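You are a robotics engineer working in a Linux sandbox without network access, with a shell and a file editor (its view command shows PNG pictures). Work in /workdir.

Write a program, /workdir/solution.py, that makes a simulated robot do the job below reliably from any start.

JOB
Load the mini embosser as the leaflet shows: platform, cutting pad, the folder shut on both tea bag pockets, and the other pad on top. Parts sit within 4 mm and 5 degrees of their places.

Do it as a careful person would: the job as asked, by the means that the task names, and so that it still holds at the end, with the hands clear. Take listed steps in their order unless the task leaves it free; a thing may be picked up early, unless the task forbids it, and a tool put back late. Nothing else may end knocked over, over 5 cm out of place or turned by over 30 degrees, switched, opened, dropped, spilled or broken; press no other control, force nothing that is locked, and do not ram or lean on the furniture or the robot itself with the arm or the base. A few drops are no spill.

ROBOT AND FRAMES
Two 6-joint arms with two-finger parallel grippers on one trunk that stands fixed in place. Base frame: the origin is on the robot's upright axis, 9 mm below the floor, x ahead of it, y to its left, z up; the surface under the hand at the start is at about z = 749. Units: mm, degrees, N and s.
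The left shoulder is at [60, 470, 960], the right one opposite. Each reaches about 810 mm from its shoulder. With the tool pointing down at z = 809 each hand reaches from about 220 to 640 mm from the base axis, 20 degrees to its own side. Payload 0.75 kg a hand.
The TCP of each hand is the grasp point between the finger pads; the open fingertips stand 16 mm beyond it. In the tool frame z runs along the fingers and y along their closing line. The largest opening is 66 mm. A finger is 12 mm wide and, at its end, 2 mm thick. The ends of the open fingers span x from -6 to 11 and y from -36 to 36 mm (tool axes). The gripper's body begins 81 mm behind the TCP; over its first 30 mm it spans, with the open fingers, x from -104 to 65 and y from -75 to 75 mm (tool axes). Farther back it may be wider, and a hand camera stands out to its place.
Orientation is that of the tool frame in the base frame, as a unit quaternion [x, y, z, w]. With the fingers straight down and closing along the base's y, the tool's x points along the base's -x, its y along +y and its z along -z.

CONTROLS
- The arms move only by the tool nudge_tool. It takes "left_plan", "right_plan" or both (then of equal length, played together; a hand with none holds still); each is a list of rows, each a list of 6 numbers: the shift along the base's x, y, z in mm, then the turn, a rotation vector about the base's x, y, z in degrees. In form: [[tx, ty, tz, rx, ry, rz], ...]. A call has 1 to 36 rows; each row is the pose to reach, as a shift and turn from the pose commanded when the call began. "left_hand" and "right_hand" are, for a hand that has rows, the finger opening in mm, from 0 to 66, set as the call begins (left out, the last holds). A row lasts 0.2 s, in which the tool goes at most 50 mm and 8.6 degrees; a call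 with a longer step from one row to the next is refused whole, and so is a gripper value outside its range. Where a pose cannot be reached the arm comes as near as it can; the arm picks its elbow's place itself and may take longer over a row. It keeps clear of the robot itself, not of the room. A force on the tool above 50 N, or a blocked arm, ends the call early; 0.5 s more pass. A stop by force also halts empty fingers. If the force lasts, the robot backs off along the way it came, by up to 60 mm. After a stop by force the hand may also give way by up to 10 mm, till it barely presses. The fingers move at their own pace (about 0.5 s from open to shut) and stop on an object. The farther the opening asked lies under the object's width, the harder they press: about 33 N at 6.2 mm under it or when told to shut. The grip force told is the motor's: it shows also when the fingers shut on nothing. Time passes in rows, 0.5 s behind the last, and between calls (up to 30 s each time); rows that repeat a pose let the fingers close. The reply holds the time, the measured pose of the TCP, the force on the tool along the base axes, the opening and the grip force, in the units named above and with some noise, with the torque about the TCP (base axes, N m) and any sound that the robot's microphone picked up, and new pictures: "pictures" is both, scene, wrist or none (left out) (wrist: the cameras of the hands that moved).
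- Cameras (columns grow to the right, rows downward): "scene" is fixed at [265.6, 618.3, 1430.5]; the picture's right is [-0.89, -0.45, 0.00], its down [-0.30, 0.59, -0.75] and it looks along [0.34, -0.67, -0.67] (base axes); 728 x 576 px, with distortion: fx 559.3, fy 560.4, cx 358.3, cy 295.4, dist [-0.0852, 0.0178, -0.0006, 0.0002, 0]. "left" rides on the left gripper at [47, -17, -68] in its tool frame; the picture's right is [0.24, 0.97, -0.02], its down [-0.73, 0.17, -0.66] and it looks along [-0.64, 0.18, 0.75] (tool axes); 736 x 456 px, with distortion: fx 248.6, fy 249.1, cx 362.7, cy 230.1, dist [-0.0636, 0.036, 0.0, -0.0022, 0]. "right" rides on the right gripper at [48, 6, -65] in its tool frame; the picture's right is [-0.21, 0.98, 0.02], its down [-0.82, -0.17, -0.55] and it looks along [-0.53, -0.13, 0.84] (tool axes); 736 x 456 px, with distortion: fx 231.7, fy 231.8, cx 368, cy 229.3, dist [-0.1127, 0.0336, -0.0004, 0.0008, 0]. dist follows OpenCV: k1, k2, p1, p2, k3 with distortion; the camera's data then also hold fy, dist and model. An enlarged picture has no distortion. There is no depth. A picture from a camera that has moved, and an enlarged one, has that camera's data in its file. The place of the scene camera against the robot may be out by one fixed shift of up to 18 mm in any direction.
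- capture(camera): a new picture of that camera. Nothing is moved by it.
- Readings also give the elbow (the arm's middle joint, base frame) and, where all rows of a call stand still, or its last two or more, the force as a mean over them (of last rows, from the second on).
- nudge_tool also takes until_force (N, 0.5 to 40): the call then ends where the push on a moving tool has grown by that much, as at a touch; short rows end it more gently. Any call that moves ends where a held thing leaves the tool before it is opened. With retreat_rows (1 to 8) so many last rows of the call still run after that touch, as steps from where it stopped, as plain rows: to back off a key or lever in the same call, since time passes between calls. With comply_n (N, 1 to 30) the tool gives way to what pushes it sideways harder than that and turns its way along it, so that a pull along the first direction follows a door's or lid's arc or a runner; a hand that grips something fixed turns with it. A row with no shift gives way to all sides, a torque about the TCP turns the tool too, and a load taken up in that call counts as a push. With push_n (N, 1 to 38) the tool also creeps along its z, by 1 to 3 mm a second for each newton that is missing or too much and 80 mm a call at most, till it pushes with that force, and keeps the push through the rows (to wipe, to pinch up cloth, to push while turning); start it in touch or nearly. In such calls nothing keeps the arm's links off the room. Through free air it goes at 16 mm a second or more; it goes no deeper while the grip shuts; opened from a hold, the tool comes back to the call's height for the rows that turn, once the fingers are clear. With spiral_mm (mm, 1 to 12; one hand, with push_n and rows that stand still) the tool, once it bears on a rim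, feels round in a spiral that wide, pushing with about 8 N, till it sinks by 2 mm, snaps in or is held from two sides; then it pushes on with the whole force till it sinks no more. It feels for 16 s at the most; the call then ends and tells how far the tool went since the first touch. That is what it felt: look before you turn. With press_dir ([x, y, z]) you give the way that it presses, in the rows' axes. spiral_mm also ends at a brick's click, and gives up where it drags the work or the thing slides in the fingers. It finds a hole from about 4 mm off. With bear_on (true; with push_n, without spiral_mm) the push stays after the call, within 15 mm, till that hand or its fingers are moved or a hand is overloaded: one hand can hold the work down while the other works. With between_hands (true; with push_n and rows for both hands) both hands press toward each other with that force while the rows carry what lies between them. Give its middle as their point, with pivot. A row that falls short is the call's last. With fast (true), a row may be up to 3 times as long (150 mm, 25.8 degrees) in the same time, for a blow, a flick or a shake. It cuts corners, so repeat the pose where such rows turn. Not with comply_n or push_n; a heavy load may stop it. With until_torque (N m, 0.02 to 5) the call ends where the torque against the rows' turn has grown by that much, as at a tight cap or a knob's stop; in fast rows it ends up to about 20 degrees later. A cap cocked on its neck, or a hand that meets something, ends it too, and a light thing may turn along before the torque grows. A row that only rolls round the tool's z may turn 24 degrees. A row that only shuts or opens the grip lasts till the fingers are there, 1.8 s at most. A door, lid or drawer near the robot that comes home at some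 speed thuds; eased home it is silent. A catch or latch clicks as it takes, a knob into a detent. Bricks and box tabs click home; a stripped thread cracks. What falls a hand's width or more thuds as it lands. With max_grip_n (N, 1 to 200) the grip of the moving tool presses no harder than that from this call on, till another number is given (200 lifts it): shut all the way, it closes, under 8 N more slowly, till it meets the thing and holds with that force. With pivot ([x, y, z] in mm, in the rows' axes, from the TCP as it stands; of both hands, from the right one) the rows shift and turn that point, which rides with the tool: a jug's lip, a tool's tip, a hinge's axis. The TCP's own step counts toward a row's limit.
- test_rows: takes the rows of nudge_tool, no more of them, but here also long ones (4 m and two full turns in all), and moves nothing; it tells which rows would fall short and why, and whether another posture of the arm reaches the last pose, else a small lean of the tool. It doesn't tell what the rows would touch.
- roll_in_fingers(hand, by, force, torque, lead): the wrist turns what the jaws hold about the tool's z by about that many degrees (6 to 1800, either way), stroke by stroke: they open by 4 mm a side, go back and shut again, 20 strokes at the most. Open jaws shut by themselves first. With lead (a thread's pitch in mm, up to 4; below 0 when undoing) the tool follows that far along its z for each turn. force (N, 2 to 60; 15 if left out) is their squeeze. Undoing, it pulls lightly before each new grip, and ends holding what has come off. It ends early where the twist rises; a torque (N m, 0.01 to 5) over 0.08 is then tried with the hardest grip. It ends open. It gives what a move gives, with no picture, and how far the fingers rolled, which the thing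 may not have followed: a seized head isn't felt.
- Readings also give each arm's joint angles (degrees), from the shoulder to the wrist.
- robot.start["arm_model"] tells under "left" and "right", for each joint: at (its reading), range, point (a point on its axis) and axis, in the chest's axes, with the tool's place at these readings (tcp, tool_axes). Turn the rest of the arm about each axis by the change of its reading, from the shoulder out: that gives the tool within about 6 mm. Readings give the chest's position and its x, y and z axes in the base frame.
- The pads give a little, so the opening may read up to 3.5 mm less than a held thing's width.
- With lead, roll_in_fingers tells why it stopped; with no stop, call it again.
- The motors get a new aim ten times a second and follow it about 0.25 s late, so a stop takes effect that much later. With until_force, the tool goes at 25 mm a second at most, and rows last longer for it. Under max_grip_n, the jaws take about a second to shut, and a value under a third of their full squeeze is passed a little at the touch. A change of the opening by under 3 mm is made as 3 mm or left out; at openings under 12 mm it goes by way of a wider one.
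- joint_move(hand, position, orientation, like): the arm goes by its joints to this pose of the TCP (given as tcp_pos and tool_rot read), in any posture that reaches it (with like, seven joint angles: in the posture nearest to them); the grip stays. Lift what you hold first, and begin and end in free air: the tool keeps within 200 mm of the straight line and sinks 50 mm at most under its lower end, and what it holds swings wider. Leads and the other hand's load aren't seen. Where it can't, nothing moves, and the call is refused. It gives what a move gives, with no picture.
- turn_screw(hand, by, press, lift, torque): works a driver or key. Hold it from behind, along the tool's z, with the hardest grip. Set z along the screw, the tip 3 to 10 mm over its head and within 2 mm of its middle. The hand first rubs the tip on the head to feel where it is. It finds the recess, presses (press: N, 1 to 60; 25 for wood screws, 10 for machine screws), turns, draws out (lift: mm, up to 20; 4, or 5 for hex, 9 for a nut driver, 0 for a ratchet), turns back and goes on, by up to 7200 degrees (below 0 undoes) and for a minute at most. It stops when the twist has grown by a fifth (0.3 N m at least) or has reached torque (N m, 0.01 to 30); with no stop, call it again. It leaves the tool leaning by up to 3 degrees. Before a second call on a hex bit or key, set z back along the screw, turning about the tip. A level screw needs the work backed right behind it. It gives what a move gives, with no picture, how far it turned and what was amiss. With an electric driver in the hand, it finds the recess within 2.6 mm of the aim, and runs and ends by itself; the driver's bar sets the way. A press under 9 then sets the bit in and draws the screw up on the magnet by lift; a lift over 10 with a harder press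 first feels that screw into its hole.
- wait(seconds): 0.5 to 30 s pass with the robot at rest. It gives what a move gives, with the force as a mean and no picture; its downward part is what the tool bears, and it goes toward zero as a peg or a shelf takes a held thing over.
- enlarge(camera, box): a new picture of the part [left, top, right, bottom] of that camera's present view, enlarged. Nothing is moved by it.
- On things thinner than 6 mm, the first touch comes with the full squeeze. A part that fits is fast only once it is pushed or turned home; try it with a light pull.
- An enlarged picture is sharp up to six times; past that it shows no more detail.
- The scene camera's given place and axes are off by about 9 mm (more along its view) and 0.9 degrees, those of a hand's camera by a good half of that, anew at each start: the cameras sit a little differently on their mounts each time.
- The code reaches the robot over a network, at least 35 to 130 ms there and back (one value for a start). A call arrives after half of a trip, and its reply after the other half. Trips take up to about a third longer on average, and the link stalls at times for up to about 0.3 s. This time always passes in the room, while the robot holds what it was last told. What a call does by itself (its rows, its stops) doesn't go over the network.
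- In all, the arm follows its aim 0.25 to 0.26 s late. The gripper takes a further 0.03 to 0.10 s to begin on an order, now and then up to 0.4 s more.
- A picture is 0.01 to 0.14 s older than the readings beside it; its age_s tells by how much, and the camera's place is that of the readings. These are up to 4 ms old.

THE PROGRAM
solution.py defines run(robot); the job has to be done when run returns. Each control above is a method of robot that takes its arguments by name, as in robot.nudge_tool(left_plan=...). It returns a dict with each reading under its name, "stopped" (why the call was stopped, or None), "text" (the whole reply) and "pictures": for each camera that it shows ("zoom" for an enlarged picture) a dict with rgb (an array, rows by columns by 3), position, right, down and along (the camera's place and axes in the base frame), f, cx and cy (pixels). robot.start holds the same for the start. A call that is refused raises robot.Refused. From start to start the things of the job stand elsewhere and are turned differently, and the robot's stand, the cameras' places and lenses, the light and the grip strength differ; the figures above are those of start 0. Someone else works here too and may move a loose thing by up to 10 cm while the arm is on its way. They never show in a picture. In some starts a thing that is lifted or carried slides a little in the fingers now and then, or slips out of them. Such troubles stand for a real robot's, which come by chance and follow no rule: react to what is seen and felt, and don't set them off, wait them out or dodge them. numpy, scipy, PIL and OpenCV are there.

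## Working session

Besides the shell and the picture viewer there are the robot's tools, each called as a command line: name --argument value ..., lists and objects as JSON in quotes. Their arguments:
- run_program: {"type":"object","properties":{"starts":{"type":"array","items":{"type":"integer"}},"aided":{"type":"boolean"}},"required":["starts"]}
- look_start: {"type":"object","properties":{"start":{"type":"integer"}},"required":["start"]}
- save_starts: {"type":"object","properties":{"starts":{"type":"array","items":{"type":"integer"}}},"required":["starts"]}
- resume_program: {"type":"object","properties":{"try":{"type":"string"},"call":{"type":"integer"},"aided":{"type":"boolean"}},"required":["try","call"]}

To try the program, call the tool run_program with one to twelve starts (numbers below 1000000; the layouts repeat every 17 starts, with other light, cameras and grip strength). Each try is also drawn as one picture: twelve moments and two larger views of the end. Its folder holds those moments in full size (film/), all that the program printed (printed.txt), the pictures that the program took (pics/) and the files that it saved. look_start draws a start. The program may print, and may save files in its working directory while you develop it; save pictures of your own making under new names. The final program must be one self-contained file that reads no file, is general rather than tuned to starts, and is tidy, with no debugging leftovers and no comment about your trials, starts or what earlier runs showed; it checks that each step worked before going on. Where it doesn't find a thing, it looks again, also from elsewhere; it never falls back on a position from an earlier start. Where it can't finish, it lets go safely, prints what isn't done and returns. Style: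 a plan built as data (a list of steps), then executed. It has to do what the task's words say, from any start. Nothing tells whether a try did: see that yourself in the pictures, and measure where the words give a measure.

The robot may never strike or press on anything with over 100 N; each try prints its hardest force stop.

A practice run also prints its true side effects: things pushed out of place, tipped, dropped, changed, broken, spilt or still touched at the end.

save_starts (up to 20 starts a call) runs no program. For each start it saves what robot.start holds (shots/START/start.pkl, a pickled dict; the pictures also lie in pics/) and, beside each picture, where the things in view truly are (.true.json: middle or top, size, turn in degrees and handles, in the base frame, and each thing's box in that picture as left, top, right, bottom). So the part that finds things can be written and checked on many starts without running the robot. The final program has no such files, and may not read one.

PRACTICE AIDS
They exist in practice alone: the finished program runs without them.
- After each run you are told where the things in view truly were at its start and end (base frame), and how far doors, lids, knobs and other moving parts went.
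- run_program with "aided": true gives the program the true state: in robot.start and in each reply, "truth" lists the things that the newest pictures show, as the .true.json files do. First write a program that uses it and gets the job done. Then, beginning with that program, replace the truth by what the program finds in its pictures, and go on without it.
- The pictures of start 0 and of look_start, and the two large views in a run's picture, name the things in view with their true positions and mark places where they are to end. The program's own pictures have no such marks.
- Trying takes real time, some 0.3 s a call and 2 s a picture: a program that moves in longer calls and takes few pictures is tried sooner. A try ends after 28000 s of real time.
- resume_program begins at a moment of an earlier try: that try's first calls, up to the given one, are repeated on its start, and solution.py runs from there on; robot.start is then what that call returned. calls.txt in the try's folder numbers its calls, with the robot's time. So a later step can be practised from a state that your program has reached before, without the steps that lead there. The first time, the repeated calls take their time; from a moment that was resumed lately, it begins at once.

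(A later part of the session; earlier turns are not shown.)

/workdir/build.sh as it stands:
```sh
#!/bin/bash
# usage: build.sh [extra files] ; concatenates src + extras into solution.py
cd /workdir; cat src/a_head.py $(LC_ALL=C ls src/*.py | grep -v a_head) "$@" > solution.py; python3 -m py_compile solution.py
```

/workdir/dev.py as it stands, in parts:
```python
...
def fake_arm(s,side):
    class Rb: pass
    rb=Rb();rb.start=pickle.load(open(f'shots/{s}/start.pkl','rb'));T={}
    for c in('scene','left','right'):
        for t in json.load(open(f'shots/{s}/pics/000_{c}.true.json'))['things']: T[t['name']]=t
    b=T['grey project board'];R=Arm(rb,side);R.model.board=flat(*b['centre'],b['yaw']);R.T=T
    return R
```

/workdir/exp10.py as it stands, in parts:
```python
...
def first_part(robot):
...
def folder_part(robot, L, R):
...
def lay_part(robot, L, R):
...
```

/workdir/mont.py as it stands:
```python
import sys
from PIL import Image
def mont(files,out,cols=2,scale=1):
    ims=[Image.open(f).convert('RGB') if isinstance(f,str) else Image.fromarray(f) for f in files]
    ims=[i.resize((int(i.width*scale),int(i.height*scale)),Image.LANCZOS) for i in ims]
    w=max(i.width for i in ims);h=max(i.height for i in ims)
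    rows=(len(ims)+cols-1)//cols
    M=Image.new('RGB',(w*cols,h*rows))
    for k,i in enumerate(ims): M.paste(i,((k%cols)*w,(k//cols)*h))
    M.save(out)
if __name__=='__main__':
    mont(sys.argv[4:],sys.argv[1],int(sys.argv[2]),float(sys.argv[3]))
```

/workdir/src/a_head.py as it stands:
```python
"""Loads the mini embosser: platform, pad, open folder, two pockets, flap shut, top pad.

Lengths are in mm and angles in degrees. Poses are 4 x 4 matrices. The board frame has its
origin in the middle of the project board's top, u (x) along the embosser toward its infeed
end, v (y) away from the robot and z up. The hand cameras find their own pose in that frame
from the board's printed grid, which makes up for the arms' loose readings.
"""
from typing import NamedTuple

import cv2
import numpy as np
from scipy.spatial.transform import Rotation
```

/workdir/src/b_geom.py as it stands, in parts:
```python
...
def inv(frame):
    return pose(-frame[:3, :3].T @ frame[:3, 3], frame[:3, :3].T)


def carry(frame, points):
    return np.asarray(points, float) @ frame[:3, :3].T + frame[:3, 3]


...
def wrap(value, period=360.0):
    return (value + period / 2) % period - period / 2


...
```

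```bash
cd /workdir && cat src/g_arm.py src/h_parts.py
```

```text
# ---------------------------------------------------------------- moving an arm

class Trouble(Exception):
    """A step did not go as planned."""


def tip_pose(place, yaw=0.0, lean=0.0, roll=0.0):
    """Fingers down and closing along v, camera toward -u; lean takes the wrist toward +u, roll toward -v."""
    return pose(place, rot((0, 0, yaw)) @ rot((roll, 0, 0)) @ np.diag([-1.0, 1, -1]) @ rot((0, lean, 0)))


def line_of(start, end, step, turn):
    """Poses from one to the other, the first left out."""
    way = between(start, end)
    count = int(max(1, np.ceil(norm(way[:3]) / step), np.ceil(norm(way[3:]) / turn)))
    return [moved(start, way * (i + 1) / count) for i in range(count)]


class Arm:
    """One arm, steered by the true pose of its fingertips in the board frame."""

    def __init__(self, robot, side):
        self.robot, self.side = robot, side
        self.chain = Chain(robot.start, side)
        self.read(robot.start)
        view = View(robot.start["pictures"][side])
        self.sight = unit(view.rays(np.mgrid[:view.rows:2, :view.cols:2][::-1].reshape(2, -1).T + .5)).astype(np.float32)
        self.sight = self.sight.reshape((view.rows + 1) // 2, -1, 3)
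        self.model = Calibration(self.chain, flat(*WORKSPACE, -90), inv(self.tool @ pose(TIP)) @ view.told)
        self.command = self.joints + self.chain.sag(self.joints)
        self.heading = np.zeros(6)
        # For each joint: its steady lag, its dead band and its passing jitter, with their covariance.
        self.servo = np.c_[np.zeros(6), DEAD_BAND, np.zeros(6)]
        self.servo_doubt = np.array([np.diag([.4, .03 + .12 * band, jitter]) ** 2
                                     for band, jitter in zip(DEAD_BAND, JOINT_JITTER)])

    def read(self, reply):
        side = self.side
        self.tool = pose(reply[side + "_tcp_pos"], Rotation.from_quat(reply[side + "_tool_rot"]).as_matrix())
        self.joints = self.chain.solve(self.tool, np.array(reply[side + "_joint angles"], float)[self.chain.real])[0]
        self.opening = float(reply[side + "_opening"])
        self.squeeze = float(reply[side + "_grip_force"])

    @property
    def tip(self):
        return self.model.tip(self.joints)

    def posture(self, goal):
        """The joints for a pose, with elbow up and wrist unflipped; None if it is out of easy reach."""
        tool = inv(self.model.base) @ goal
        shoulder = self.chain.points[1]
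        hand = norm(self.chain.tool[:3, 3] - self.chain.points[4]) + TIP[2]
        reach = tool[:3, 3] - tool[:3, 2] * hand - shoulder
        if norm(reach) > 602:
            return None
        swing = np.degrees(np.arctan2(reach[1], reach[0]))
        seed = np.array([swing * self.chain.axes[0, 2], 35, 80, 0, 66, 0])
        first = self.model.tip(seed)
        first_axes = rot(np.degrees(np.cross(first[:3, 2], goal[:3, 2]))) @ first[:3, :3]
        spin = self.chain.links(seed)[2][5] @ self.chain.forward(seed)[:3, 2]
        seed[5] = spin * yaw_of(first_axes.T @ goal[:3, :3])
        joints, miss = seed, 0.0
        for via in line_of(self.model.tip(seed), goal, 100, 20):
            joints, miss = self.model.joints_for(via, joints)
        joints[5] = wrap(joints[5])
        return joints if miss < .1 and self.easy(joints, 3.5) else None

    def easy(self, joints, margin):
        limits = self.chain.limits
        return bool((joints > limits[:, 0] + margin).all() and (joints < limits[:, 1] - margin).all()
                    and joints[2] > 20 + 3 * margin)

    def move(self, *goals, step=25.0, turn=6.0, grip=None, look=False, **options):
        """Goes through the poses along straight lines; gives a picture from the end if asked to look."""
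        path, joints, here = [], self.joints, self.tip
        for goal in goals:
            for via in line_of(here, goal, step, turn):
                joints, miss = self.model.joints_for(via, joints)
                if miss > 1 or not self.easy(joints, 0):
                    raise Trouble(f"the {self.side} arm cannot reach {np.round(via[:3, 3])}")
                path.append(joints)
            here = goal
        return self.follow(path, grip, look, **options)

    def swing(self, goal, floor, look=False, grip=None):
        """Goes to a pose by the joints, so that the wrist unwinds; the tips keep above `floor` on the way."""
        end = self.posture(goal)
        if end is None:
            raise Trouble(f"the {self.side} arm cannot reach {np.round(goal[:3, 3])}")
        start, origin = self.joints, self.tip[:3, 3]
        count = int(max(2, np.abs(end - start).max() / 6, norm(goal[:3, 3] - origin) / 25)) + 1
        path = []
        for share in np.linspace(0, 1, count + 1)[1:]:
            joints = start + (end - start) * share
            via = self.model.tip(joints)
            via[:3, 3] = origin + (goal[:3, 3] - origin) * share
            via[2, 3] = max(via[2, 3], min(floor, goal[2, 3] + 25 * count * (1 - share)))
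            straight, miss = self.model.joints_for(via, joints)
            path.append(straight if miss < 1 and self.easy(straight, 0) else joints)
        return self.follow(path, grip, look)

    def follow(self, path, grip=None, look=False, **options):
        """Plays joint angles, leading each joint by its dead band."""
        if np.abs(path[-1] - ([self.joints] + path)[-2]).max() > 1:
            before = ([self.joints] + path)[-2]
            path = path[:-1] + [before + (path[-1] - before) * share for share in (.55, .85, 1)]
        commands, heading, last = [], self.heading, self.joints
        for count, joints in enumerate(path):
            turned = np.where(np.abs(joints - last) > .04, np.sign(joints - last), heading)
            lead = self.servo[:, 0] + self.servo[:, 1] * turned + self.servo[:, 2] * .75 * .9 ** count
            if np.abs(turned - heading)[1] > .5:
                commands.append(last + self.chain.sag(last) + lead - .15 * self.servo[:, 1] * turned)
            commands.append(joints + self.chain.sag(joints) + lead)
            heading, last = turned, np.where(np.abs(joints - last) > .04, joints, last)
        start = self.joints
        reply = self.send(commands, grip, look, **options)
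        self.learn(heading, start, len(path))
        return self.picture(reply) if look else None

    def send(self, commands, grip, look, **options):
        side, reply = self.side, None
        poses, here = [], self.chain.forward(self.command)
        for command in commands:
            poses += line_of(here, self.chain.forward(command), 45, 7)
            here = poses[-1]
        poses.append(here)
        if grip is not None:
            options[side + "_hand"] = float(np.clip(grip, 0, WIDE_OPEN))
        origin = self.chain.forward(self.command)
        while poses:
            rows = []
            while poses and len(rows) < 36 and (not rows or norm(np.array(rows[-1][3:])) < 100):
                here = poses.pop(0)
                rows.append(between(origin, here).tolist())
            if look and not poses:
                options["pictures"] = "wrist"
            reply = self.robot.nudge_tool(**{side + "_plan": rows}, **options)
            self.read(reply)
            origin = here
            if reply["stopped"]:
                self.command = self.joints + self.chain.sag(self.joints) + self.servo[:, 0]
                self.servo_doubt[:, 0, 0] += 1
                self.heading = np.zeros(6)
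                raise Trouble(f"the {side} arm was stopped: {reply['stopped']}")
        self.command = commands[-1]
        return reply

    def learn(self, heading, start, rows):
        """Updates each joint's lag and dead band from where it came to rest."""
        lag = self.command - self.joints - self.chain.sag(self.joints)
        travel = self.joints - start
        fade = .75 * .9 ** (rows - 1)
        for j in range(6):
            decay = np.diag([1, 1, fade])
            state = decay @ self.servo[j]
            drift = min(.03 + .012 * np.abs(travel).max(), .3)
            doubt = decay @ self.servo_doubt[j] @ decay + np.diag(
                [drift ** 2, (.25 * drift * DEAD_BAND[j]) ** 2, JOINT_JITTER[j] ** 2 * (1 - fade ** 2)])
            slack = (lag[j] - state[0] - state[2]) / state[1]
            self.heading[j] = heading[j] if abs(travel[j]) > .05 or rows > 3 else np.clip(slack, -1, 1)
            if abs(self.heading[j]) == 1:
                row = np.array([1, self.heading[j], 1])
                gain = doubt @ row / (row @ doubt @ row + .04 ** 2)
                state = state + gain * (lag[j] - row @ state)
                doubt = doubt - np.outer(gain, row @ doubt)
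            state[1] = np.clip(state[1], .5 * DEAD_BAND[j], 1.6 * DEAD_BAND[j])
            self.servo[j], self.servo_doubt[j] = state, doubt

    def settle(self, goal, within=(1.0, .6, .7), tries=7):
        """Corrects the pose till it is within these distances (along, across the jaws, up) of the goal."""
        across = unit(goal[:3, 1] * (1, 1, 0))
        axes = np.array([np.cross(across, (0, 0, 1)), across, (0, 0, 1)])
        for attempt in range(tries + 1):
            miss = between(self.tip, goal)
            off = max((np.abs(axes @ miss[:3]) / within).max(), abs(miss[5]) / within[1], norm(miss[3:]) / (2 * within[1]))
            if off < 1 + .08 * attempt or attempt == tries:
                return off
            self.move(goal, step=8)

    def jaws(self, opening, look=False, **options):
        """Sets the fingers and waits for them."""
        if look:
            options["pictures"] = "wrist"
        reply = self.robot.nudge_tool(**{self.side + "_plan": [[0.0] * 6] * 4,
                                         self.side + "_hand": float(np.clip(opening, 0, WIDE_OPEN))}, **options)
        self.read(reply)
        return self.picture(reply) if look else None

    def look(self):
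        return self.picture(self.robot.capture(camera=self.side))

    def picture(self, reply):
        """The hand camera's view with its pose in the board frame; each one also betters the calibration."""
        view = View(reply["pictures"][self.side])
        view.opening = self.opening
        view.clear = ~cv2.resize(self.finger_mask().astype(np.uint8), (view.cols, view.rows),
                                 interpolation=cv2.INTER_NEAREST).astype(bool)
        found = find_camera(view, self.model.camera(self.joints)[0], self.model.doubt(self.joints))
        if found is not None:
            self.model.add(self.joints, *found)
        view.located, view.joints = found is not None, self.joints
        view.frame, view.tip = self.model.camera(self.joints)[0], self.tip
        return view

    def finger_mask(self):
        to_camera = inv(self.model.mount)
        margin = .012 if self.model.finger_sightings else .05
        mask = np.zeros(self.sight.shape[:2], bool)
        for side in (-1, 1):
            inside = []
            for start, end, outward in FINGER_OUTLINE:
                start, end, out = carry(to_camera, (np.array([start, end, np.add(start, outward)])
                                                    + (0, self.opening / 2, 0)) * (1, side, 1))
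                normal = unit(np.cross(start, end))
                inside.append(self.sight @ (normal * np.sign(normal @ out)).astype(np.float32) < margin)
            mask |= inside[0] & inside[1] & (inside[2] | inside[3])
        return mask



# ---------------------------------------------------------------- finding the parts

class Kind(NamedTuple):
    """A flat part. Its pose is that of the middle of its top, with x along its length."""
    name: str
    length: float
    width: float
    thickness: float
    corner: float       # how much of each edge is lost to its corners
    shade: tuple        # the range of its brightness, as the log of a multiple of the board's
    green: bool = False


PLATFORM = Kind("platform", 146, 58, 13.5, 3, (.62, 3))
PAD = Kind("cutting pad", 146, 58, 3, 7, (.02, .62))
FOLDER = Kind("folder", 132, 56, 2, 2, (.4, 3))
POCKET = Kind("pocket", 58, 44, 1, 2, (0, 3), True)


def outline(kind, frame, eye, spacing=4.0):
    """Probes round a part as seen from the eye: its far, near, right and left edge."""
    eye, probes = carry(inv(frame), eye), []
    half = np.array([kind.length, kind.width, 0]) / 2
    for out in np.array([(0, 1, 0), (0, -1, 0), (1, 0, 0), (-1, 0, 0)]):
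        along = np.abs(out[[1, 0, 2]]) * half
        edge = stroke(out * half - along, out * half + along, out, spacing, kind.corner)
        if (eye - out * half) @ out > 0:
            edge[::1 if kind.thickness < 5 else 2, :, 2] -= kind.thickness
        probes.append(edge)
    return [carry(frame, edge) for edge in probes]


def fit_part(views, kind, frame, doubt, reaches=(7, 4, 3), floor=.03):
    """The part's pose fitted to its edges, its standard errors and the share of each edge that is borne out."""
    step, errors, met, seen = fit_edges(
        views, lambda step, view: np.vstack(outline(kind, moved(frame, step), view.frame[:3, 3])),
        np.zeros(6), doubt, reaches, floor=floor)
    ends = np.cumsum([len(edge) for edge in outline(kind, frame, frame[:3, 3])])[:-1]
    shares = [hits.sum() / tries.sum() if tries.sum() > 3 else np.nan
              for hits, tries in zip(np.split(met, ends), np.split(seen, ends))]
    return moved(frame, step), errors, np.array(shares)


class Chart:
    """Several views laid together on a level plane: edge directions, and colours against the board's."""

    CELL = 2.0

    def __init__(self, views, middle, half):
        self.corner = np.array([middle[0] - half[0], middle[1] - half[1], middle[2]])
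        total = count = 0
        for view in views:
            fine, valid = view.from_above(pose(middle), *half, self.CELL / 2)
            plain = cv2.morphologyEx(np.log(fine + 12), cv2.MORPH_OPEN, np.ones((4, 4), np.uint8), anchor=(1, 1))
            plain = cv2.GaussianBlur(np.roll(plain, (1, 1), (0, 1)), (0, 0), 1.3)[::2, ::2]
            valid = cv2.erode(valid.astype(np.uint8), np.ones((9, 9), np.uint8))[::2, ::2, None]
            down, right = np.gradient(plain, axis=(0, 1))
            twice = ((right + 1j * down) ** 2).mean(2)
            twice /= np.abs(twice) + .022 ** 2
            total = total + np.dstack([twice.real, twice.imag, plain - view.ground()]) * valid
            count = count + valid.astype(np.float32)
        mean = (total / np.maximum(count, 1)).astype(np.float32)
        self.edges, self.colour, self.valid = mean[..., :2], mean[..., 2:], count[..., 0] > 0

    def matches(self, kind):
        """Where the colour is the part's."""
        shade = self.colour.mean(2)
        green = self.colour[..., 1] - self.colour[..., 0] > .25
        return (shade > kind.shade[0]) & (shade < kind.shade[1]) & (green == kind.green)

    def candidates(self, kind, yaws, count):
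        """The likeliest poses of a part, each with a score up to 1."""
        size = int(np.hypot(kind.length, kind.width) / 2 / self.CELL) + 2
        grid = np.dstack(np.meshgrid(*[np.arange(-size, size + 1) * self.CELL] * 2))
        colour = np.where(self.valid, self.matches(kind), .5).astype(np.float32)
        scores = []
        for yaw in yaws:
            x, y = np.moveaxis(np.abs(grid @ rot((0, 0, yaw))[:2, :2]) - (kind.length / 2, kind.width / 2), 2, 0)
            facing = self.edges @ rot((0, 0, 2 * yaw))[:2, 0].astype(np.float32)
            terms = [(np.where(self.valid, np.maximum(sign * facing, 0) ** 2, .35).astype(np.float32),
                      np.exp(-.5 * (across / 1.3) ** 2) * (along < -kind.corner))
                     for sign, across, along in ((1, x, y), (-1, y, x))] + [(colour, (x < -2) & (y < -2))]
            scores.append(np.prod([cv2.filter2D(image, -1, (mask / mask.sum()).astype(np.float32))
                                   for image, mask in terms], 0))
        best, turn = np.max(scores, 0), np.argmax(scores, 0)
        found = []
        for _ in range(count):
            row, col = np.unravel_index(best.argmax(), best.shape)
            found.append((float(best[row, col]), flat(*(self.corner + np.array([col, row, 0]) * self.CELL), yaws[turn[row, col]])))
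            cv2.circle(best, (int(col), int(row)), int(.7 * kind.width / self.CELL), 0, -1)
        return found
```

```bash
cd /workdir && cat devlog.py expcommon.py exp10.py exp11.py dev.py show.py
```

```text
# ---- development logging (never part of the final program)
import pickle, traceback, time
np.set_printoptions(precision=2, suppress=True, linewidth=200)
DEV = {"views": [], "calls": 0, "log": open("dev.txt", "w"), "replies": []}
def say(*a):
    print(f"[{DEV['calls']}]", *a, file=DEV["log"], flush=True)
class Logged:
    def __init__(self, robot):
        self._r = robot; self.start = robot.start; self.Refused = robot.Refused
    def __getattr__(self, name):
        f = getattr(self._r, name)
        def call(**k):
            DEV["calls"] += 1
            r = f(**k)
            DEV["last"] = r
            DEV["replies"].append((DEV["calls"], name, {a: b for a, b in r.items() if a not in ("pictures",)}))
            t = r.get("text", "")
            if r.get("stopped") or "sound" in t or "hear" in t: say("!!", r.get("stopped"), [l for l in t.splitlines() if "sound" in l or "hear" in l])
            return r
        return call
_picture = Arm.picture
def _logged_picture(self, reply):
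    v = _picture(self, reply)
    p = reply["pictures"][self.side]
    v.call = DEV["calls"]
    DEV["views"].append(dict(call=DEV["calls"], side=self.side, pic={a: b for a, b in p.items() if a != "rgb"}, frame=v.frame, tip=v.tip,
        joints=v.joints, opening=v.opening, located=v.located, clear=np.packbits(v.clear), truth=reply.get("truth"),
        jpg=cv2.imencode(".png", np.asarray(p["rgb"])[..., :3])[1]))
    return v
Arm.picture = _logged_picture
def dev_run(body, robot):
    t = time.process_time()
    try: body(Logged(robot))
    except Exception:
        say(traceback.format_exc()); print(traceback.format_exc()[-400:])
    finally:
        say("cpu", time.process_time() - t)
        pickle.dump(dict(views=DEV["views"], replies=DEV["replies"], start={a: b for a, b in robot.start.items() if a != "pictures"}), open("views.pkl", "wb"))

def checkpoint(name, *arms):
    out = []
    for a in arms:
        d = {k: v for k, v in vars(a).items() if k not in ("robot", "chain", "model")}
        out.append((d, vars(a.chain), {k: v for k, v in vars(a.model).items() if k != "chain"}))
    pickle.dump(out, open(name + ".ckpt", "wb")); say("checkpoint", name)
def restore(robot, path):
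    arms = []
    for d, c, m in pickle.load(open(path, "rb")):
        a = Arm.__new__(Arm); vars(a).update(d); a.robot = robot
        a.chain = Chain.__new__(Chain); vars(a.chain).update(c)
        a.model = Calibration.__new__(Calibration); vars(a.model).update(m); a.model.chain = a.chain
        arms.append(a)
    return arms

def survey(arm, first, rest):
    for g in first:
        v = arm.swing(g, 140, look=True)
        say(arm.side, 'first', v.located, between(arm.tip, g))
        if v.located: break
    views = []
    for g in rest:
        if arm.posture(g) is None: say('skip', g[:3, 3]); continue
        v = arm.swing(g, 120, look=True); views.append(v)
        say(arm.side, v.located, between(arm.tip, g), arm.model.doubt(arm.joints), arm.joints)
    arm.model.add_fingers(views)
    say(arm.model.numbers, len(arm.model.finger_sightings))
    return views

def truth_say(robot, *names):
    r = robot.capture(camera='scene'); T = r['truth']
    for side in ('left', 'right'):
        if not all(any(n in t['name'] for t in T) for n in names): T = T + robot.capture(camera=side)['truth']
    b = [t for t in robot.start['truth'] if 'board' in t['name']][0]; B = inv(flat(*b['centre'], b['yaw']))
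    done = set()
    for t in T:
        key = (t['name'], tuple(t['centre']))
        if any(n in t['name'] for n in names) and key not in done:
            done.add(key)
            say('   T', t['name'], carry(B, t['centre']).round(), wrap(t['yaw'] - b['yaw']) if 'yaw' in t else '', t.get('tilt', ''), t.get('now', ''))
def left_survey(L):
    return survey(L, [tip_pose((u, v, 150), 180, 30) for u, v in ((-200, -30), (-150, -60), (-250, 0), (-180, 20))],
           [tip_pose((-235, -100, 130), 180, 30), tip_pose((-260, -60, 100), 140, 15), tip_pose((-235, -100, 110), 90, 10),
            tip_pose((-235, -110, 100), 10, 0), tip_pose((-235, -100, 90), 190, 30, 15), tip_pose((-235, -115, 70), 180, 35)])
def right_survey(R):
    return survey(R, [tip_pose((u, v, 150), 0, 30) for u, v in ((130, -20), (60, -40), (130, -80), (200, 0))],
           [tip_pose((220, -50, 130), 0, 30), tip_pose((240, 100, 120), 0, 30), tip_pose((180, 40, 110), 90, 10),
            tip_pose((50, 60, 130), -10, 45), tip_pose((-60, -100, 100), 0, 40, 10), tip_pose((40, -100, 80), 0, 35)])
def find(views, kind, mid, half=(100, 100)):
    s, p = Chart(views, mid, half).candidates(kind, np.arange(-90, 90, 4), 1)[0]
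    return fit_part(views, kind, p, (3, 3, 2, .1, .1, 3))[0]
def run(robot): dev_run(body, robot)
def level(P, z, period=180): return flat(P[0, 3], P[1, 3], z, wrap(yaw_of(P), period))
def turned(*vs):
    out = np.eye(4)
    for v in vs: out = out @ pose((0, 0, 0), rot(v))
    return out
def take(robot, R, kind, P, du, depth, lean, to, op=66):
    g = P @ tip_pose((du, 0, -depth), 0, lean)
    R.move(shifted(R.tip, z=max(0, 80 - R.tip[2, 3])), shifted(g, z=70), grip=op)
    v = R.move(shifted(g, z=depth + 35), look=True)
    P = level(find([v], kind, P[:3, 3], (60, 50) if kind is POCKET else (100, 60)), P[2, 3]); g = P @ tip_pose((du, 0, -depth), 0, lean)
    R.move(shifted(g, z=depth + 9), step=8); R.settle(shifted(g, z=depth + 9), (2, 1, 2))
    R.move(g, step=5); R.settle(g, (2, 1, .7), tries=5); a = R.tip
    r = robot.nudge_tool(right_plan=[[0] * 6], right_hand=to); R.read(r)
    say(kind.name, P[:3, 3], 'open', R.opening, R.squeeze, 'tip', between(g, R.tip))
    G = inv(P) @ R.tip
    R.move(shifted(g, z=60), look=True)
    return tip_pose((G[0, 3], 0, -depth), 0, lean)
def put(robot, R, kind, T, G, drop, op=66, over=(10, 0, 26)):
    g = T @ G
    R.move(shifted(g, *over), look=True)
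    R.move(shifted(g, z=drop + 8), step=8); R.settle(shifted(g, z=drop + 8), (2, .7, 2)); R.look()
    R.move(shifted(g, z=drop), step=5); R.settle(shifted(g, z=drop), tries=4); R.look(); a = R.tip
    say('held'); truth_say(robot, kind.name)
    r = robot.nudge_tool(right_plan=[[0] * 6], right_hand=op); R.read(r)
    say('put', between(g, a), R.opening)
    R.move(shifted(g, 0, over[1] / 3, 35), step=10, look=True)
    truth_say(robot, kind.name, 'folder')
def first_part(robot):
    L, R = Arm(robot, 'left'), Arm(robot, 'right')
    lv = left_survey(L)
    L.swing(tip_pose((-350, -60, 200), 150, 10), 150)
    vs = right_survey(R)
    P = level(find(vs, PLATFORM, (230, 100, 13.5), (150, 60)), 13.5)
    put(robot, R, PLATFORM, flat(15, 75, 43.7), take(robot, R, PLATFORM, P, 15, 4, 42, 50), 1)
    P = level(find(vs, PAD, (220, 3, 13), (100, 50)), 13)
    put(robot, R, PAD, flat(15, 75, 46.7), take(robot, R, PAD, P, 0, 3.5, 42, 57.3), 3)
    R.move(tip_pose((120, -60, 130), 0, 40))
    checkpoint('pad', L, R)
    return L, R
FLAP_GRIP = turned((-90, 0, 0)) @ tip_pose((30, 2, 36), 0, 50)     # from the hinge, flap flat
def folder_part(robot, L, R):
    v = L.swing(tip_pose((-235, -100, 90), 180, 30), 120, look=True)
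    F = level(find([v], FOLDER, (-235, -115, 14)), 14); say(F[:3, 3], yaw_of(F))
    T = {t['name']: t for t in robot.start['truth']}
    side = -1 if abs(wrap(T['mini embossing folder']['yaw'] - T['grey project board']['yaw'])) > 90 else 1
    def scoop(inside, z, lean=56, op=24):
        axes = (tip_pose((0, 0, 0), 160, lean) @ flat(0, 0, 0, 90))[:3, :3]
        return F @ pose(np.array([-66 + inside, 12 * side, z]) - axes @ (0, op / 2, 0), axes)
    L.swing(scoop(-10, 45), 90, look=True, grip=24)
    L.move(scoop(-10, 2)); L.settle(scoop(-10, 2), (3, 2, 2))
    L.move(scoop(-10, -10), step=5); L.settle(scoop(-10, -10), (3, 2, 1))
    L.move(scoop(9, -10), step=4, look=True); say('under', between(scoop(9, -10), L.tip)); truth_say(robot, 'folder')
    L.jaws(0, True); say('pinched', L.opening); truth_say(robot, 'folder')
    p = carry(inv(F), L.tip[:3, 3])
    G = tip_pose((p[0], p[1], -1), 160, 90) @ flat(0, 0, 0, 90)
    if side < 0: G = flat(0, 0, 0, 180) @ G
    L.move(scoop(15, 35, 65), scoop(20, 75, 65), step=8, look=True); say('lifted', L.opening, (L.tip @ inv(G))[:3, 3]); truth_say(robot, 'folder')
    H = pose((-90, -115, 65)) @ turned((0, 7, 0), (65, 0, 0)) if side > 0 else pose((-50, -80, 90)) @ turned((0, 0, -90), (0, -55, 0))
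    L.move(shifted(H @ G, z=15), H @ G, look=True); L.settle(H @ G, (3, 3, 3))
    H = L.tip @ inv(G); say('offered', L.opening, H[:3, 3], carry(H, (0, 57, -1)), L.joints); truth_say(robot, 'folder')
    g = H @ pose((0, 28.5, 1)) @ FLAP_GRIP
    R.swing(g @ pose((0, 0, -60)), 130, grip=40, look=True)
    R.move(g, step=15); R.settle(g, (1.5, 1.5, 1.5)); R.look(); say('handover', between(g, R.tip), R.joints)
    R.jaws(0); L.jaws(30); say(R.opening, R.squeeze, between(g, R.tip)); truth_say(robot, 'folder')
    L.move(L.tip @ pose((0, 0, -60)), look=True)
    L.swing(tip_pose((-300, -60, 150), 150, 20), 120)
    truth_say(robot, 'folder')
    checkpoint('handed', L, R)
S = flat(15, 75, 48.7)
def hinge(y, z, x=0, phi=90): return S @ pose((x, y, z), rot((phi, 0, 0))) @ FLAP_GRIP
def lay_part(robot, L, R):
    R.move(hinge(-150, 50, 15), hinge(-60, 44, 8), look=True); say('before')
    truth_say(robot, 'folder', 'pad')
    R.move(hinge(5, 44, 4), hinge(20, 33, 3), hinge(28, 15, 2), step=8, look=True); say('swept')
    truth_say(robot, 'folder', 'pad')
    R.move(hinge(28.5, 7), step=4); R.settle(hinge(28.5, 7), tries=4); R.look(); say('low')
    truth_say(robot, 'folder', 'pad')
    R.jaws(14, True); say('free')
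    truth_say(robot, 'folder')
    R.move(R.tip @ pose((0, 0, -50)), step=10, look=True); say('away')
    truth_say(robot, 'folder')
    checkpoint('laid', L, R)
def pocket_part(robot, L, R):
    for x, u in ((-31.4, -75), (31.4, 40)):
        R.move(shifted(R.tip, 0, -60, 10))
        v = R.move(tip_pose((u, -110, 70), 0, 38), look=True, grip=54)
        P = level(find([v], POCKET, (u, -110, 11), (60, 50)), 11)
        G = take(robot, R, POCKET, P, 0, 2.7, 38, 43.2, 54)
        put(robot, R, POCKET, S @ pose((x, -22, 1), rot((22, 0, 0))) @ pose((0, 22, 0)), G, 4.5, 49, (5, -45, 20))
    checkpoint('filled', L, R)
def body(robot):
    L, R = restore(robot, '/workdir/runs/017_start1/pad.ckpt')
    robot.start['truth'] = pickle.load(open('/workdir/runs/017_start1/views.pkl', 'rb'))['start']['truth']
    folder_part(robot, L, R); lay_part(robot, L, R); pocket_part(robot, L, R)
HEEL = pose((5.6, 0, -.15))
def grasp(du, depth, lean): return tip_pose((du, 0, -depth), 0, lean) @ HEEL
def take(robot, R, kind, P, du, depth, lean, to, op=66):
    g = P @ grasp(du, depth, lean)
    R.move(shifted(R.tip, z=max(0, 70 - R.tip[2, 3])), shifted(g, z=60), grip=op)
    v = R.move(shifted(g, z=depth + 30), look=True)
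    P = level(find([v], kind, P[:3, 3], (60, 50) if kind is POCKET else (100, 60)), P[2, 3]); g = P @ grasp(du, depth, lean)
    R.move(shifted(g, z=depth + 6), step=8); R.settle(shifted(g, z=depth + 6), (2, 1, 2))
    R.move(g, step=5); R.settle(g, (2, 1, .7), tries=5); a = R.tip
    r = robot.nudge_tool(right_plan=[[0] * 6], right_hand=to); R.read(r)
    say(kind.name, P[:3, 3], 'open', R.opening, R.squeeze, 'tip', between(g, R.tip))
    G = inv(P) @ R.tip
    R.move(shifted(g, z=50), look=True)
    return tip_pose((G[0, 3], 0, G[2, 3]), 0, lean)
def pocket_part(robot, L, R):
    for x, u in ((-31.4, -75), (31.4, 40)):
        R.move(shifted(R.tip, 0, -60, 10))
        v = R.move(tip_pose((u, -110, 70), 0, 35), look=True, grip=54)
        P = level(find([v], POCKET, (u, -110, 11), (60, 50)), 11)
        G = take(robot, R, POCKET, P, 1, 4, 35, 42.4, 54)
        put(robot, R, POCKET, S @ pose((x, -22, 1), rot((30, 0, 0))) @ pose((0, 22, 0)), G, 6, 47, (5, -45, 15))
    checkpoint('filled', L, R)
def shut_part(robot, L, R):
    def at(phi, s):
        axes = tip_pose((0, 0, 0), 0, 40, np.clip(phi - 95, 15, 55))[:3, :3]
        return S @ pose(np.array([20, 28.5, 1]) + rot((phi, 0, 0)) @ (0, 56.5, -1) - axes @ (0, -8, -s), axes)
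    R.move(shifted(at(92, -25), 0, -40, 5), at(92, -25), grip=16, look=True); R.settle(at(92, -25), (3, 2, 3))
    R.move(at(92, 18), step=8, look=True); say('caged'); truth_say(robot, 'folder')
    R.move(at(105, 18), at(120, 18), step=5, look=True); say(120); truth_say(robot, 'folder')
    R.move(at(135, 18), at(150, 18), step=5, look=True); say(150); truth_say(robot, 'folder')
    R.move(at(160, 12), at(170, 4), step=5, look=True); say(170); truth_say(robot, 'folder')
    R.move(shifted(at(173, 0), 0, -15, 0), step=4, look=True); say('out'); truth_say(robot, 'folder', 'pocket', 'pad')
    R.move(shifted(R.tip, 10, -20, 40)); R.move(tip_pose((40, 60, 110), 0, 42), grip=66, look=True)
    checkpoint('shut', L, R)
def top_part(robot, L, R):
    put(robot, R, PAD, flat(15, 75, 55.7), take(robot, R, PAD, flat(220, -100, 13), 2, 5.5, 42, 57.3), 3)
    R.move(shifted(R.tip, 40, -20, 40), look=True); truth_say(robot, 'folder', 'pocket', 'pad', 'platform')
def body(robot):
    global S
    L, R = restore(robot, '/workdir/runs/024_start1/laid.ckpt')
    robot.start['truth'] = pickle.load(open('/workdir/runs/017_start1/views.pkl', 'rb'))['start']['truth']
    S = flat(20, 73, 48.7)
    pocket_part(robot, L, R); shut_part(robot, L, R); top_part(robot, L, R)
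import glob,pickle,json,time,sys
from mont import mont
for _f in ['src/a_head.py']+[f for f in sorted(glob.glob('src/*.py')) if f!='src/a_head.py']:
    exec(compile(open(_f).read(),_f,'exec'))
np.set_printoptions(precision=2,suppress=True,linewidth=200)
def board_of(truth):
    b=[t for t in truth if 'board' in t['name']][0]
    return flat(*b['centre'],b['yaw'])
def u8(a,g=1): return np.clip(a*g,0,255).astype(np.uint8)
def reading(r,h): return pose(r[h+'_tcp_pos'],Rotation.from_quat(r[h+'_tool_rot']).as_matrix())
def draw(v,probes,im=None,col=(255,0,0),r=8):
    if im is None: im=u8(255*(v.rgb/255)**.7)
    pts=probes[:,0] if np.ndim(probes)==3 else probes
    for p in v.pixels(pts):
        if p[0]>-100: cv2.circle(im,tuple(np.round(p*8).astype(int).tolist()),r,col,-1,cv2.LINE_AA,3)
    return im
def load_views(run):
    d=pickle.load(open(glob.glob(f'runs/{run}*/views.pkl')[0] if '/' not in run else run,'rb'));out=[]
    for m in d['views']:
        out.append(Lazy(m))
    return out,d
class Lazy:
    def __init__(s,m): s.m=m; s.call=m['call']; s.side=m['side']
    def __call__(s):
        m=s.m;v=View(dict(m['pic'],rgb=cv2.imdecode(m['jpg'],1)))
        for k in('call','side','frame','tip','joints','opening','located','truth'): setattr(v,k,m[k])
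        v.clear=np.unpackbits(m['clear'])[:v.rows*v.cols].reshape(v.rows,v.cols).astype(bool)
        return v
def fake_arm(s,side):
    class Rb: pass
    rb=Rb();rb.start=pickle.load(open(f'shots/{s}/start.pkl','rb'));T={}
    for c in('scene','left','right'):
        for t in json.load(open(f'shots/{s}/pics/000_{c}.true.json'))['things']: T[t['name']]=t
    b=T['grey project board'];R=Arm(rb,side);R.model.board=flat(*b['centre'],b['yaw']);R.T=T
    return R
from dev import *
run=sys.argv[1];V,d=load_views(run);calls=[int(a) for a in sys.argv[3:]];scale=float(sys.argv[2])
print([(v.call,v.side[0]) for v in V if min(calls)-3<=v.call<=max(calls)+3])
ims=[]
for l in V:
    if l.call in calls:
        v=l();im=u8(255*(v.rgb/255)**.7);cv2.putText(im,f'{v.call}',(5,28),0,1,(255,0,0),2);ims.append(im)
        print(v.call,v.side,v.tip[:3,3],v.opening,v.located)
mont(ims,'my/a.png',2 if scale>.7 else 3,scale)
```

View /workdir/start0/pics/000_scene.png

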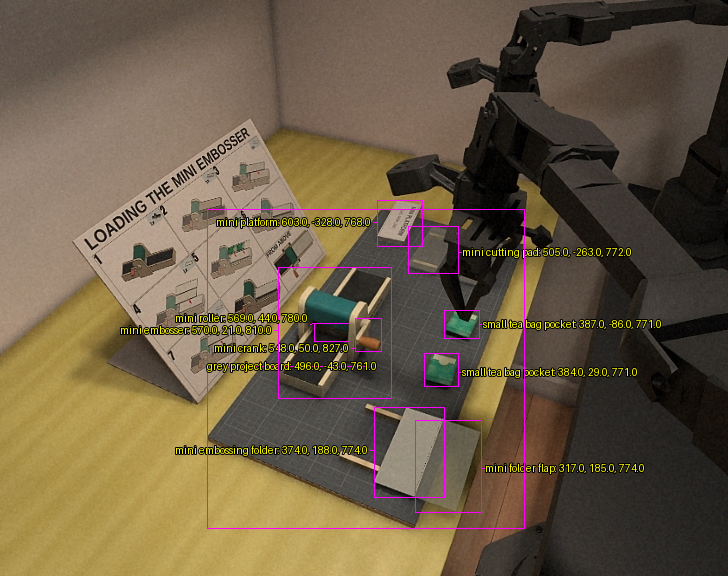

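```bash
cd /workdir && cat src/d_grid.py && cat > t.py <<'E'
from dev import *
for s in range(17):
    R=fake_arm(s,'right');T=R.T;b=T['grey project board'];B=inv(R.model.board)
    f=T['mini embossing folder'];p=[t for n,t in T.items() if 'platform' in n][0]
    print(s,np.round(b['centre']),round(b['yaw'],1),'| folder',carry(B,f['centre']).round(),round(wrap(f['yaw']-b['yaw'])),'| platform',carry(B,p['centre']).round(),round(wrap(p['yaw']-b['yaw'])), '| shoulderR',carry(B,(60,-470,960)).round())
print(json.dumps(T,indent=0).replace('\n',' '))
E
python3 t.py
```

```text
# ---------------------------------------------------------------- the board's grid

def thin_lines(view):
    """Points on thin bright lines over a dull ground: rays, normals of their planes of sight, strength."""
    smooth = cv2.GaussianBlur(np.log(view.rgb.mean(2) + 12), (0, 0), 1.1)
    gy, gx = np.gradient(smooth)
    xx = cv2.Sobel(smooth, cv2.CV_32F, 2, 0, ksize=3, scale=.25)
    yy = cv2.Sobel(smooth, cv2.CV_32F, 0, 2, ksize=3, scale=.25)
    xy = np.gradient(gx, axis=0)
    spread = np.hypot((xx - yy) / 2, xy)
    bend = spread - (xx + yy) / 2
    weight = np.clip(bend, 0, .05)
    a, b, total = (cv2.GaussianBlur(part * weight, (0, 0), 1.8) for part in ((yy - xx) / 2, -xy, spread))
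    angle = np.arctan2(b, a) / 2
    nx, ny = np.cos(angle), np.sin(angle)
    offset = (gx * nx + gy * ny) / np.maximum(bend, 1e-6)
    colour = cv2.blur(view.log, (7, 7))
    box = np.ones((7, 7), np.uint8)
    ground = cv2.morphologyEx(smooth, cv2.MORPH_OPEN, np.ones((9, 9), np.uint8))
    even = cv2.morphologyEx(ground, cv2.MORPH_GRADIENT, box) < .25
    keep = ((np.abs(offset) < .55) & (bend > .004) & (np.hypot(a, b) > .7 * total) & even & view.clear
            & (colour.max(2) - colour.min(2) < .5))
    keep[:3] = keep[-3:] = keep[:, :3] = keep[:, -3:] = False
    _, labels, stats, _ = cv2.connectedComponentsWithStats(keep.astype(np.uint8))
    keep &= stats[labels, cv2.CC_STAT_AREA] >= 4
    row, col = np.nonzero(keep)
    stride = len(row) // 9000 + 1
    row, col = row[::stride], col[::stride]
    across = np.c_[nx[row, col], ny[row, col]]
    pixels = np.c_[col, row] + across * offset[row, col, None]
    rays = unit(view.rays(pixels))
    along = unit(unit(view.rays(pixels + across[:, ::-1] * (-1, 1))) - rays)
    return rays, unit(np.cross(rays, along)), (smooth - ground)[row, col]


def line_skew(rays, normals):
    """For lines given in board axes: which coordinate each keeps, and its angle to that family."""
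    skew = normals[:, :2] / np.sqrt(np.maximum(1 - rays[:, :2] ** 2, 1e-3))
    runs = np.abs(skew).argmin(1)
    return 1 - runs, skew[np.arange(len(runs)), runs]


def grid_rotation(rays, normals, axes, doubt):
    """Turns the camera till the lines run along the board's axes."""
    first = axes
    for width in np.radians(np.geomspace(max(2 * doubt, 4), 3, 12)):
        seen, planes = rays @ axes.T, normals @ axes.T
        keeps, skew = line_skew(seen, planes)
        runs = np.eye(3)[1 - keeps]
        slope = np.cross(planes, runs) / np.sqrt(np.maximum(1 - (seen * runs).sum(1) ** 2, 1e-3))[:, None]
        weight = np.exp(-.5 * (skew / width) ** 2) * (seen[:, 2] < -.2)
        hold = 100 / doubt ** 2
        step = np.linalg.solve(slope.T @ (slope * weight[:, None]) + hold * np.eye(3),
                               -slope.T @ (weight * np.degrees(skew)) - hold * rotvec(axes @ first.T))
        axes = rot(step) @ axes
    return axes


def grid_hits(lines, frame, focal, slack):
    """The line points that may be the grid's: places, the coordinate each keeps, mm a pixel, strength."""
    rays, normals, strength = lines
    seen = rays @ frame[:3, :3].T
    keeps, skew = line_skew(seen, normals @ frame[:3, :3].T)
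    reach = -frame[2, 3] / np.minimum(seen[:, 2], -1e-3)
    places = frame[:3, 3] + seen * reach[:, None]
    sideways = seen[np.arange(len(keeps)), keeps]
    blur = reach / focal * np.hypot(sideways, seen[:, 2]) / np.maximum(-seen[:, 2], 1e-3) * rays[:, 2]
    use = ((seen[:, 2] < -.2) & (np.abs(skew) < .17) & (blur < 2.2)
           & (np.abs(places[:, :2]) < np.array(GRID_HALF) + slack).all(1))
    return places[use], keeps[use], blur[use], strength[use]


def grid_polish(lines, frame, focal, slack, doubt, seed=None):
    """Pulls the camera onto the nearest grid lines, working outward from a seed if there is one.

    Gives its pose, the information matrix, and how many points of each family bear it out.
    """
    first, hold = frame, np.diag(1 / np.repeat(doubt, 3) ** 2)
    information, support = np.zeros((6, 6)), np.zeros(2)
    rounds = [] if seed is None else [(radius, 1.3) for radius in (35, 45, 55, 70, 85, 105, 130, 170, 220)]
    for radius, width in rounds + [(None, width) for width in (1.5, 1.0, .7, .4, .2, .2)]:
        places, keeps, blur, _ = grid_hits(lines, frame, focal, slack)
        if len(places) < 20:
            break
        index = np.arange(len(keeps))
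        miss = wrap(places[index, keeps], GRID_CELL)
        arm = places - frame[:3, 3]
        pull = np.eye(3)[keeps]
        pull[:, 2] = -arm[index, keeps] / arm[:, 2]
        slope = np.c_[pull, np.radians(np.cross(arm, pull))]
        weight = np.exp(-.5 * miss ** 2 / (width ** 2 + (.5 * blur) ** 2)) / (.1 + blur) ** 2 / 8
        if radius:
            weight *= norm(places - seed) < radius
        information = slope.T @ (slope * weight[:, None])
        frame = moved(frame, np.linalg.solve(information + hold,
                                             -slope.T @ (weight * miss) - hold @ between(first, frame)))
        band = .25 + .5 * blur
        support = np.bincount(keeps, (np.abs(miss) < band) - 2 * band / GRID_CELL, 2)
    return frame, information, support


def lock_on_grid(lines, prior, focal, doubt):
    """The camera's pose over the grid, right but for a whole number of cells."""
    slack = 2 * doubt[0] + 6 * doubt[1]
    rays = lines[0] @ prior[:3, :3].T
    places = prior[:2, 3] - rays[:, :2] * prior[2, 3] / np.minimum(rays[:, 2:], -1e-3)
    near = (np.abs(places) < np.array(GRID_HALF) + slack).all(1)
    lines = [part[near] for part in lines]
    guesses = [prior[:3, :3]] if doubt[1] < 2 else []
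    for yaw in (0, -20, 20) if doubt[1] > 5 else (0,):
        axes = grid_rotation(lines[0], lines[1], rot((0, 0, yaw)) @ prior[:3, :3], doubt[1])
        if all(norm(rotvec(axes @ other.T)) > .5 for other in guesses):
            guesses.append(axes)
    best = (None, None, np.zeros(2))
    for axes in guesses:
        places, keeps, _, _ = grid_hits(lines, pose(prior[:3, 3], axes), focal, slack)
        if len(places) < 60:
            continue
        spots = places[::len(places) // 60]
        around = np.exp(-.5 * (norm(spots[:, None] - places) / 35) ** 2)
        density = np.minimum(around @ keeps, around @ (1 - keeps))
        scales = 1 + np.linspace(-1, 1, 41) * min(3 * min(doubt[0], 14) / prior[2, 3], .25)
        for _ in range(2):
            spot = density.argmax()
            density = density * (1 - around[spot, ::len(places) // 60] ** .3)
            waves = np.array([np.exp(2j * np.pi / GRID_CELL * np.outer(scales, places[keeps == axis, axis] - prior[axis, 3]))
                              @ around[spot, keeps == axis] for axis in range(2)])
            peak = np.abs(waves).sum(0).argmax()
            foot = prior[:2, 3] + wrap(-np.angle(waves[:, peak]) / (2 * np.pi) * GRID_CELL - prior[:2, 3], GRID_CELL)
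            eye = np.r_[foot, prior[2, 3] * scales[peak]]
            found = grid_polish(lines, pose(eye, axes), focal, slack, (15, 1.5),
                                eye + (spots[spot] - prior[:3, 3]) * scales[peak])
            if found[2].sum() > best[2].sum():
                best = found
    return best[0] if best[2].min() > 60 else None


def bold_votes(lines, frame, focal):
    """For each axis, how bold the lines of each of the five phases are."""
    places, keeps, blur, strength = grid_hits(lines, frame, focal, np.inf)
    votes = np.zeros((2, 5))
    for axis in range(2):
        count = places[:, axis] / GRID_CELL
        use = (keeps == axis) & (np.abs(wrap(count, 1)) < .07)
        if use.sum() > 10:
            phase = np.round(count[use]).astype(int) % 5
            bold = strength[use] * np.maximum(blur[use], .3)
            votes[axis] = np.bincount(phase, np.sign(bold - np.median(bold)), 5) / (np.bincount(phase, minlength=5) + 30)
    return votes


def landmark_votes(view, frame, shifts):
    """For each shift of the board, how well its outline and the embosser's rails match the picture."""
    (u, v), (first, last) = BOARD_HALF, BED_ENDS
    rim = np.vstack([stroke((-u, side * v, 0), (u, side * v, 0), (0, side, 0), 25) for side in (-1, 1)]
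                    + [stroke((side * u, -v, 0), (side * u, v, 0), (side, 0, 0), 15) for side in (-1, 1)])
    rails = np.vstack([stroke((first, BED_V + side * RAIL_INNER, RAIL_TOP), (last, BED_V + side * RAIL_INNER, RAIL_TOP),
                              (0, -side, 0), 12, 4) for side in (-1, 1)]
                      + [stroke((end, BED_V + side * RAIL_INNER, RAIL_TOP), (end, BED_V + side * RAIL_OUTER, RAIL_TOP),
                                (way, 0, 0), 1.2, 3) for side in (-1, 1) for end, way in ((first, -1), (last, 1))])
    votes = 0
    for probes, bright in ((rim, False), (rails, True)):
        inner, outer = (view.pixels(probes[:, 0] + side * (probes[:, 2] - probes[:, 0]) + shifts[:, None], frame)
                        for side in (-3.5, 3.5))
        change = view.sample(view.log, inner) - view.sample(view.log, outer)
        met = change.mean(2) > .5 if bright else norm(change) > .6
        votes = votes + ((2 * met - 1) * (view.shows(inner) & view.shows(outer))).sum(1)
    return votes


def find_camera(view, prior, doubt):
    """The camera's pose over the board, from a prior that is off by about doubt = (mm, degrees).

    Gives the pose and its information matrix, or None where the picture leaves it open.
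    """
    lines, focal, frame = thin_lines(view), view.focal[0], prior
    if len(lines[0]) < 60:
        return None
    if doubt[0] + 3 * doubt[1] > 2.5:
        frame = lock_on_grid(lines, prior, focal, doubt)
        if frame is None:
            return None
        span = int(min(3 * doubt[0] / GRID_CELL + 2, 22))
        steps = np.mgrid[-span:span + 1, -span:span + 1, 0:1].reshape(3, -1).T
        bold = bold_votes(lines, frame, focal)
        off = norm(frame[:2, 3] - steps[:, :2] * GRID_CELL - prior[:2, 3]) / (doubt[0] + 1)
        score = (landmark_votes(view, frame, steps * GRID_CELL) - off ** 2
                 + 12 * (bold[0, steps[:, 0] % 5] + bold[1, steps[:, 1] % 5]))
        second, best = np.argsort(score)[-2:]
        if score[best] < max(score[second] + 6, 10):
            return None
        frame = shifted(frame, *(-steps[best] * GRID_CELL))
    frame, information, support = grid_polish(lines, frame, focal, 1, (3, 1))
    return (frame, information) if support.min() > 40 else None

0 [496. -43. 761.] -88.0 | folder [-235. -114.   13.] -179 | platform [289.  97.   7.] -176 | shoulderR [ 412. -451.  199.]
1 [ 396. -141.  745.] -93.0 | folder [-237. -117.   13.] 4 | platform [251. 105.   7.] 0 | shoulderR [ 346. -318.  215.]
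2 [471. -57. 751.] -83.0 | folder [-239. -111.   13.] 177 | platform [190. 119.   7.] 169 | shoulderR [ 360. -458.  209.]
3 [ 463. -101.  748.] -87.0 | folder [-232. -112.   13.] 179 | platform [217.  94.   7.] -174 | shoulderR [ 347. -422.  212.]
4 [463. -97. 754.] -89.0 | folder [-236. -113.   13.] -168 | platform [288. 126.   7.] 9 | shoulderR [ 366. -409.  206.]
5 [368. -97. 743.] -92.0 | folder [-235. -117.   13.] 0 | platform [226.  83.   7.] -3 | shoulderR [ 384. -295.  217.]
6 [ 437. -174.  751.] -96.0 | folder [-237. -111.   13.] -180 | platform [228.  89.   7.] 177 | shoulderR [ 334. -344.  209.]
7 [485. -88. 751.] -92.0 | folder [-231. -114.   14.] -177 | platform [227.  89.   7.] 172 | shoulderR [ 397. -411.  209.]
8 [495. -82. 756.] -88.0 | folder [-235. -119.   13.] -14 | platform [295. 151.   6.] 20 | shoulderR [ 373. -448.  204.]
9 [ 425. -118.  754.] -96.0 | folder [-232. -117.   13.] -3 | platform [325. 128.   6.] 37 | shoulderR [ 388. -326.  206.]
10 [505. -13. 751.] -85.0 | folder [-234. -111.   14.] 171 | platform [226.  95.   7.] 169 | shoulderR [ 416. -483.  209.]
11 [ 460. -131.  745.] -93.0 | folder [-233. -113.   14.] -171 | platform [221.  86.   7.] -178 | shoulderR [ 359. -382.  215.]
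12 [484. -67. 756.] -85.0 | folder [-236. -115.   13.] 0 | platform [167.  97.   7.] 166 | shoulderR [ 365. -458.  204.]
13 [495. -49. 755.] -93.0 | folder [-238. -118.   14.] -9 | platform [213.  92.   7.] 176 | shoulderR [ 443. -412.  205.]
14 [472. -97. 744.] -96.0 | folder [-229. -119.   13.] -165 | platform [243. 111.   7.] 176 | shoulderR [ 414. -371.  216.]
15 [469. -36. 750.] -89.0 | folder [-233. -118.   13.] -165 | platform [278. 148.   7.] -79 | shoulderR [ 427. -417.  210.]
16 [411. -76. 754.] -90.0 | folder [-236. -113.   13.] -3 | platform [ 48. -26.   7.] -176 | shoulderR [ 394. -351.  206.]
{ "mini platform": { "name": "mini platform", "centre": [ 385.0, -124.0, 761.0 ], "size": [ 146.0, 58.0, 14.0 ], "yaw": 94.0, "tilt": 0, "foot_top_z": [ 754.0, 767.0 ], "box": [ 318, 114, 447, 204 ] }, "mini cutting pad": { "name": "mini cutting pad", "centre": [ 311.0, -296.0, 765.0 ], "size": [ 146.0, 58.0, 3.0 ], "yaw": -89.0, "tilt": 0, "foot_top_z": [ 763.0, 768.0 ], "box": [ 175, 108, 293, 194 ] }, "mini embossing folder": { "name": "mini embossing folder", "centre": [ 298.0, 160.0, 767.0 ], "size": [ 132.0, 56.0, 2.0 ], "yaw": -93.0, "tilt": 0, "foot_top_z": [ 766.0, 768.0 ], "box": [ 568, -16, 727, 45 ] }, "small tea bag pocket": { "name": "small tea bag pocket", "centre": [ 301.0, -116.0, 764.0 ], "size": [ 58.0, 44.0, 1.0 ], "yaw": -93.0, "tilt": 0, "foot_top_z": [ 764.0, 765.0 ], "box": [ 335, 59, 398, 117 ] }, "mini folder flap": { "name": "mini folder flap", "centre": [ 355.0, 157.0, 767.0 ], "handles": [ [ 383.0, 155.0, 767.0 ] ], "moves": "turns", "axis": [ 0.05, 1.0, 0.0 ], "pivot": [ 326.0, 158.0, 769.0 ], "now": 180.0, "shut_open": [ 0.0, 180.0 ], "box": [ 558, -25, 770, 102 ] }, "mini crank": { "name": "mini crank", "centre": [ 464.0, 16.0, 820.0 ],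 "handles": [ [ 405.0, 43.0, 820.0 ] ], "moves": "turns", "axis": [ 1.0, 0.0, 0.0 ], "pivot": [ 486.0, 9.0, 820.0 ], "now": -0.0, "shut_open": [ 0.0, 360.0 ], "box": [ 506, 130, 562, 189 ] }, "mini embosser": { "name": "mini embosser", "centre": [ 486.0, -13.0, 803.0 ], "size": [ 275.0, 101.0, 98.0 ], "yaw": -90.0, "tilt": 0, "foot_top_z": [ 754.0, 852.0 ], "box": [ 376, 143, 601, 263 ] }, "mini roller": { "name": "mini roller", "centre": [ 486.0, 9.0, 773.0 ], "moves": "turns", "axis": [ -1.0, 0.0, 0.0 ], "pivot": [ 486.0, 9.0, 773.0 ], "now": -0.0, "shut_open": [ 0.0, 360.0 ] }, "grey project board": { "name": "grey project board", "centre": [ 411.0, -76.0, 754.0 ], "size": [ 660.0, 320.0, 24.0 ], "yaw": -90.0, "tilt": 0, "foot_top_z": [ 742.0, 766.0 ], "box": [ 144, -26, 775, 301 ] }, "leaflet": { "name": "leaflet", "centre": [ 701.0, -3.0, 874.0 ], "size": [ 420.0, 193.0, 265.0 ], "yaw": -87.0, "tilt": 0, "foot_top_z": [ 742.0, 1007.0 ], "box": [ 365, 266, 777, 502 ] } }
```

```bash
cd /workdir && cat > exp12.py <<'E'
def body(robot):
    L, R = first_part(robot)
    folder_part(robot, L, R); lay_part(robot, L, R)
E
sed -i 's/return joints if miss < .1 and self.easy(joints, 3.5) else None/return joints if miss < .1 and self.easy(joints, 1.5) else None/; s/and joints\[2\] > 20 + 3 \* margin)/and joints[2] > 20 + 5 * margin)/' src/g_arm.py
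./build.sh devlog.py expcommon.py exp10.py exp12.py
```

```text
(no output)
```

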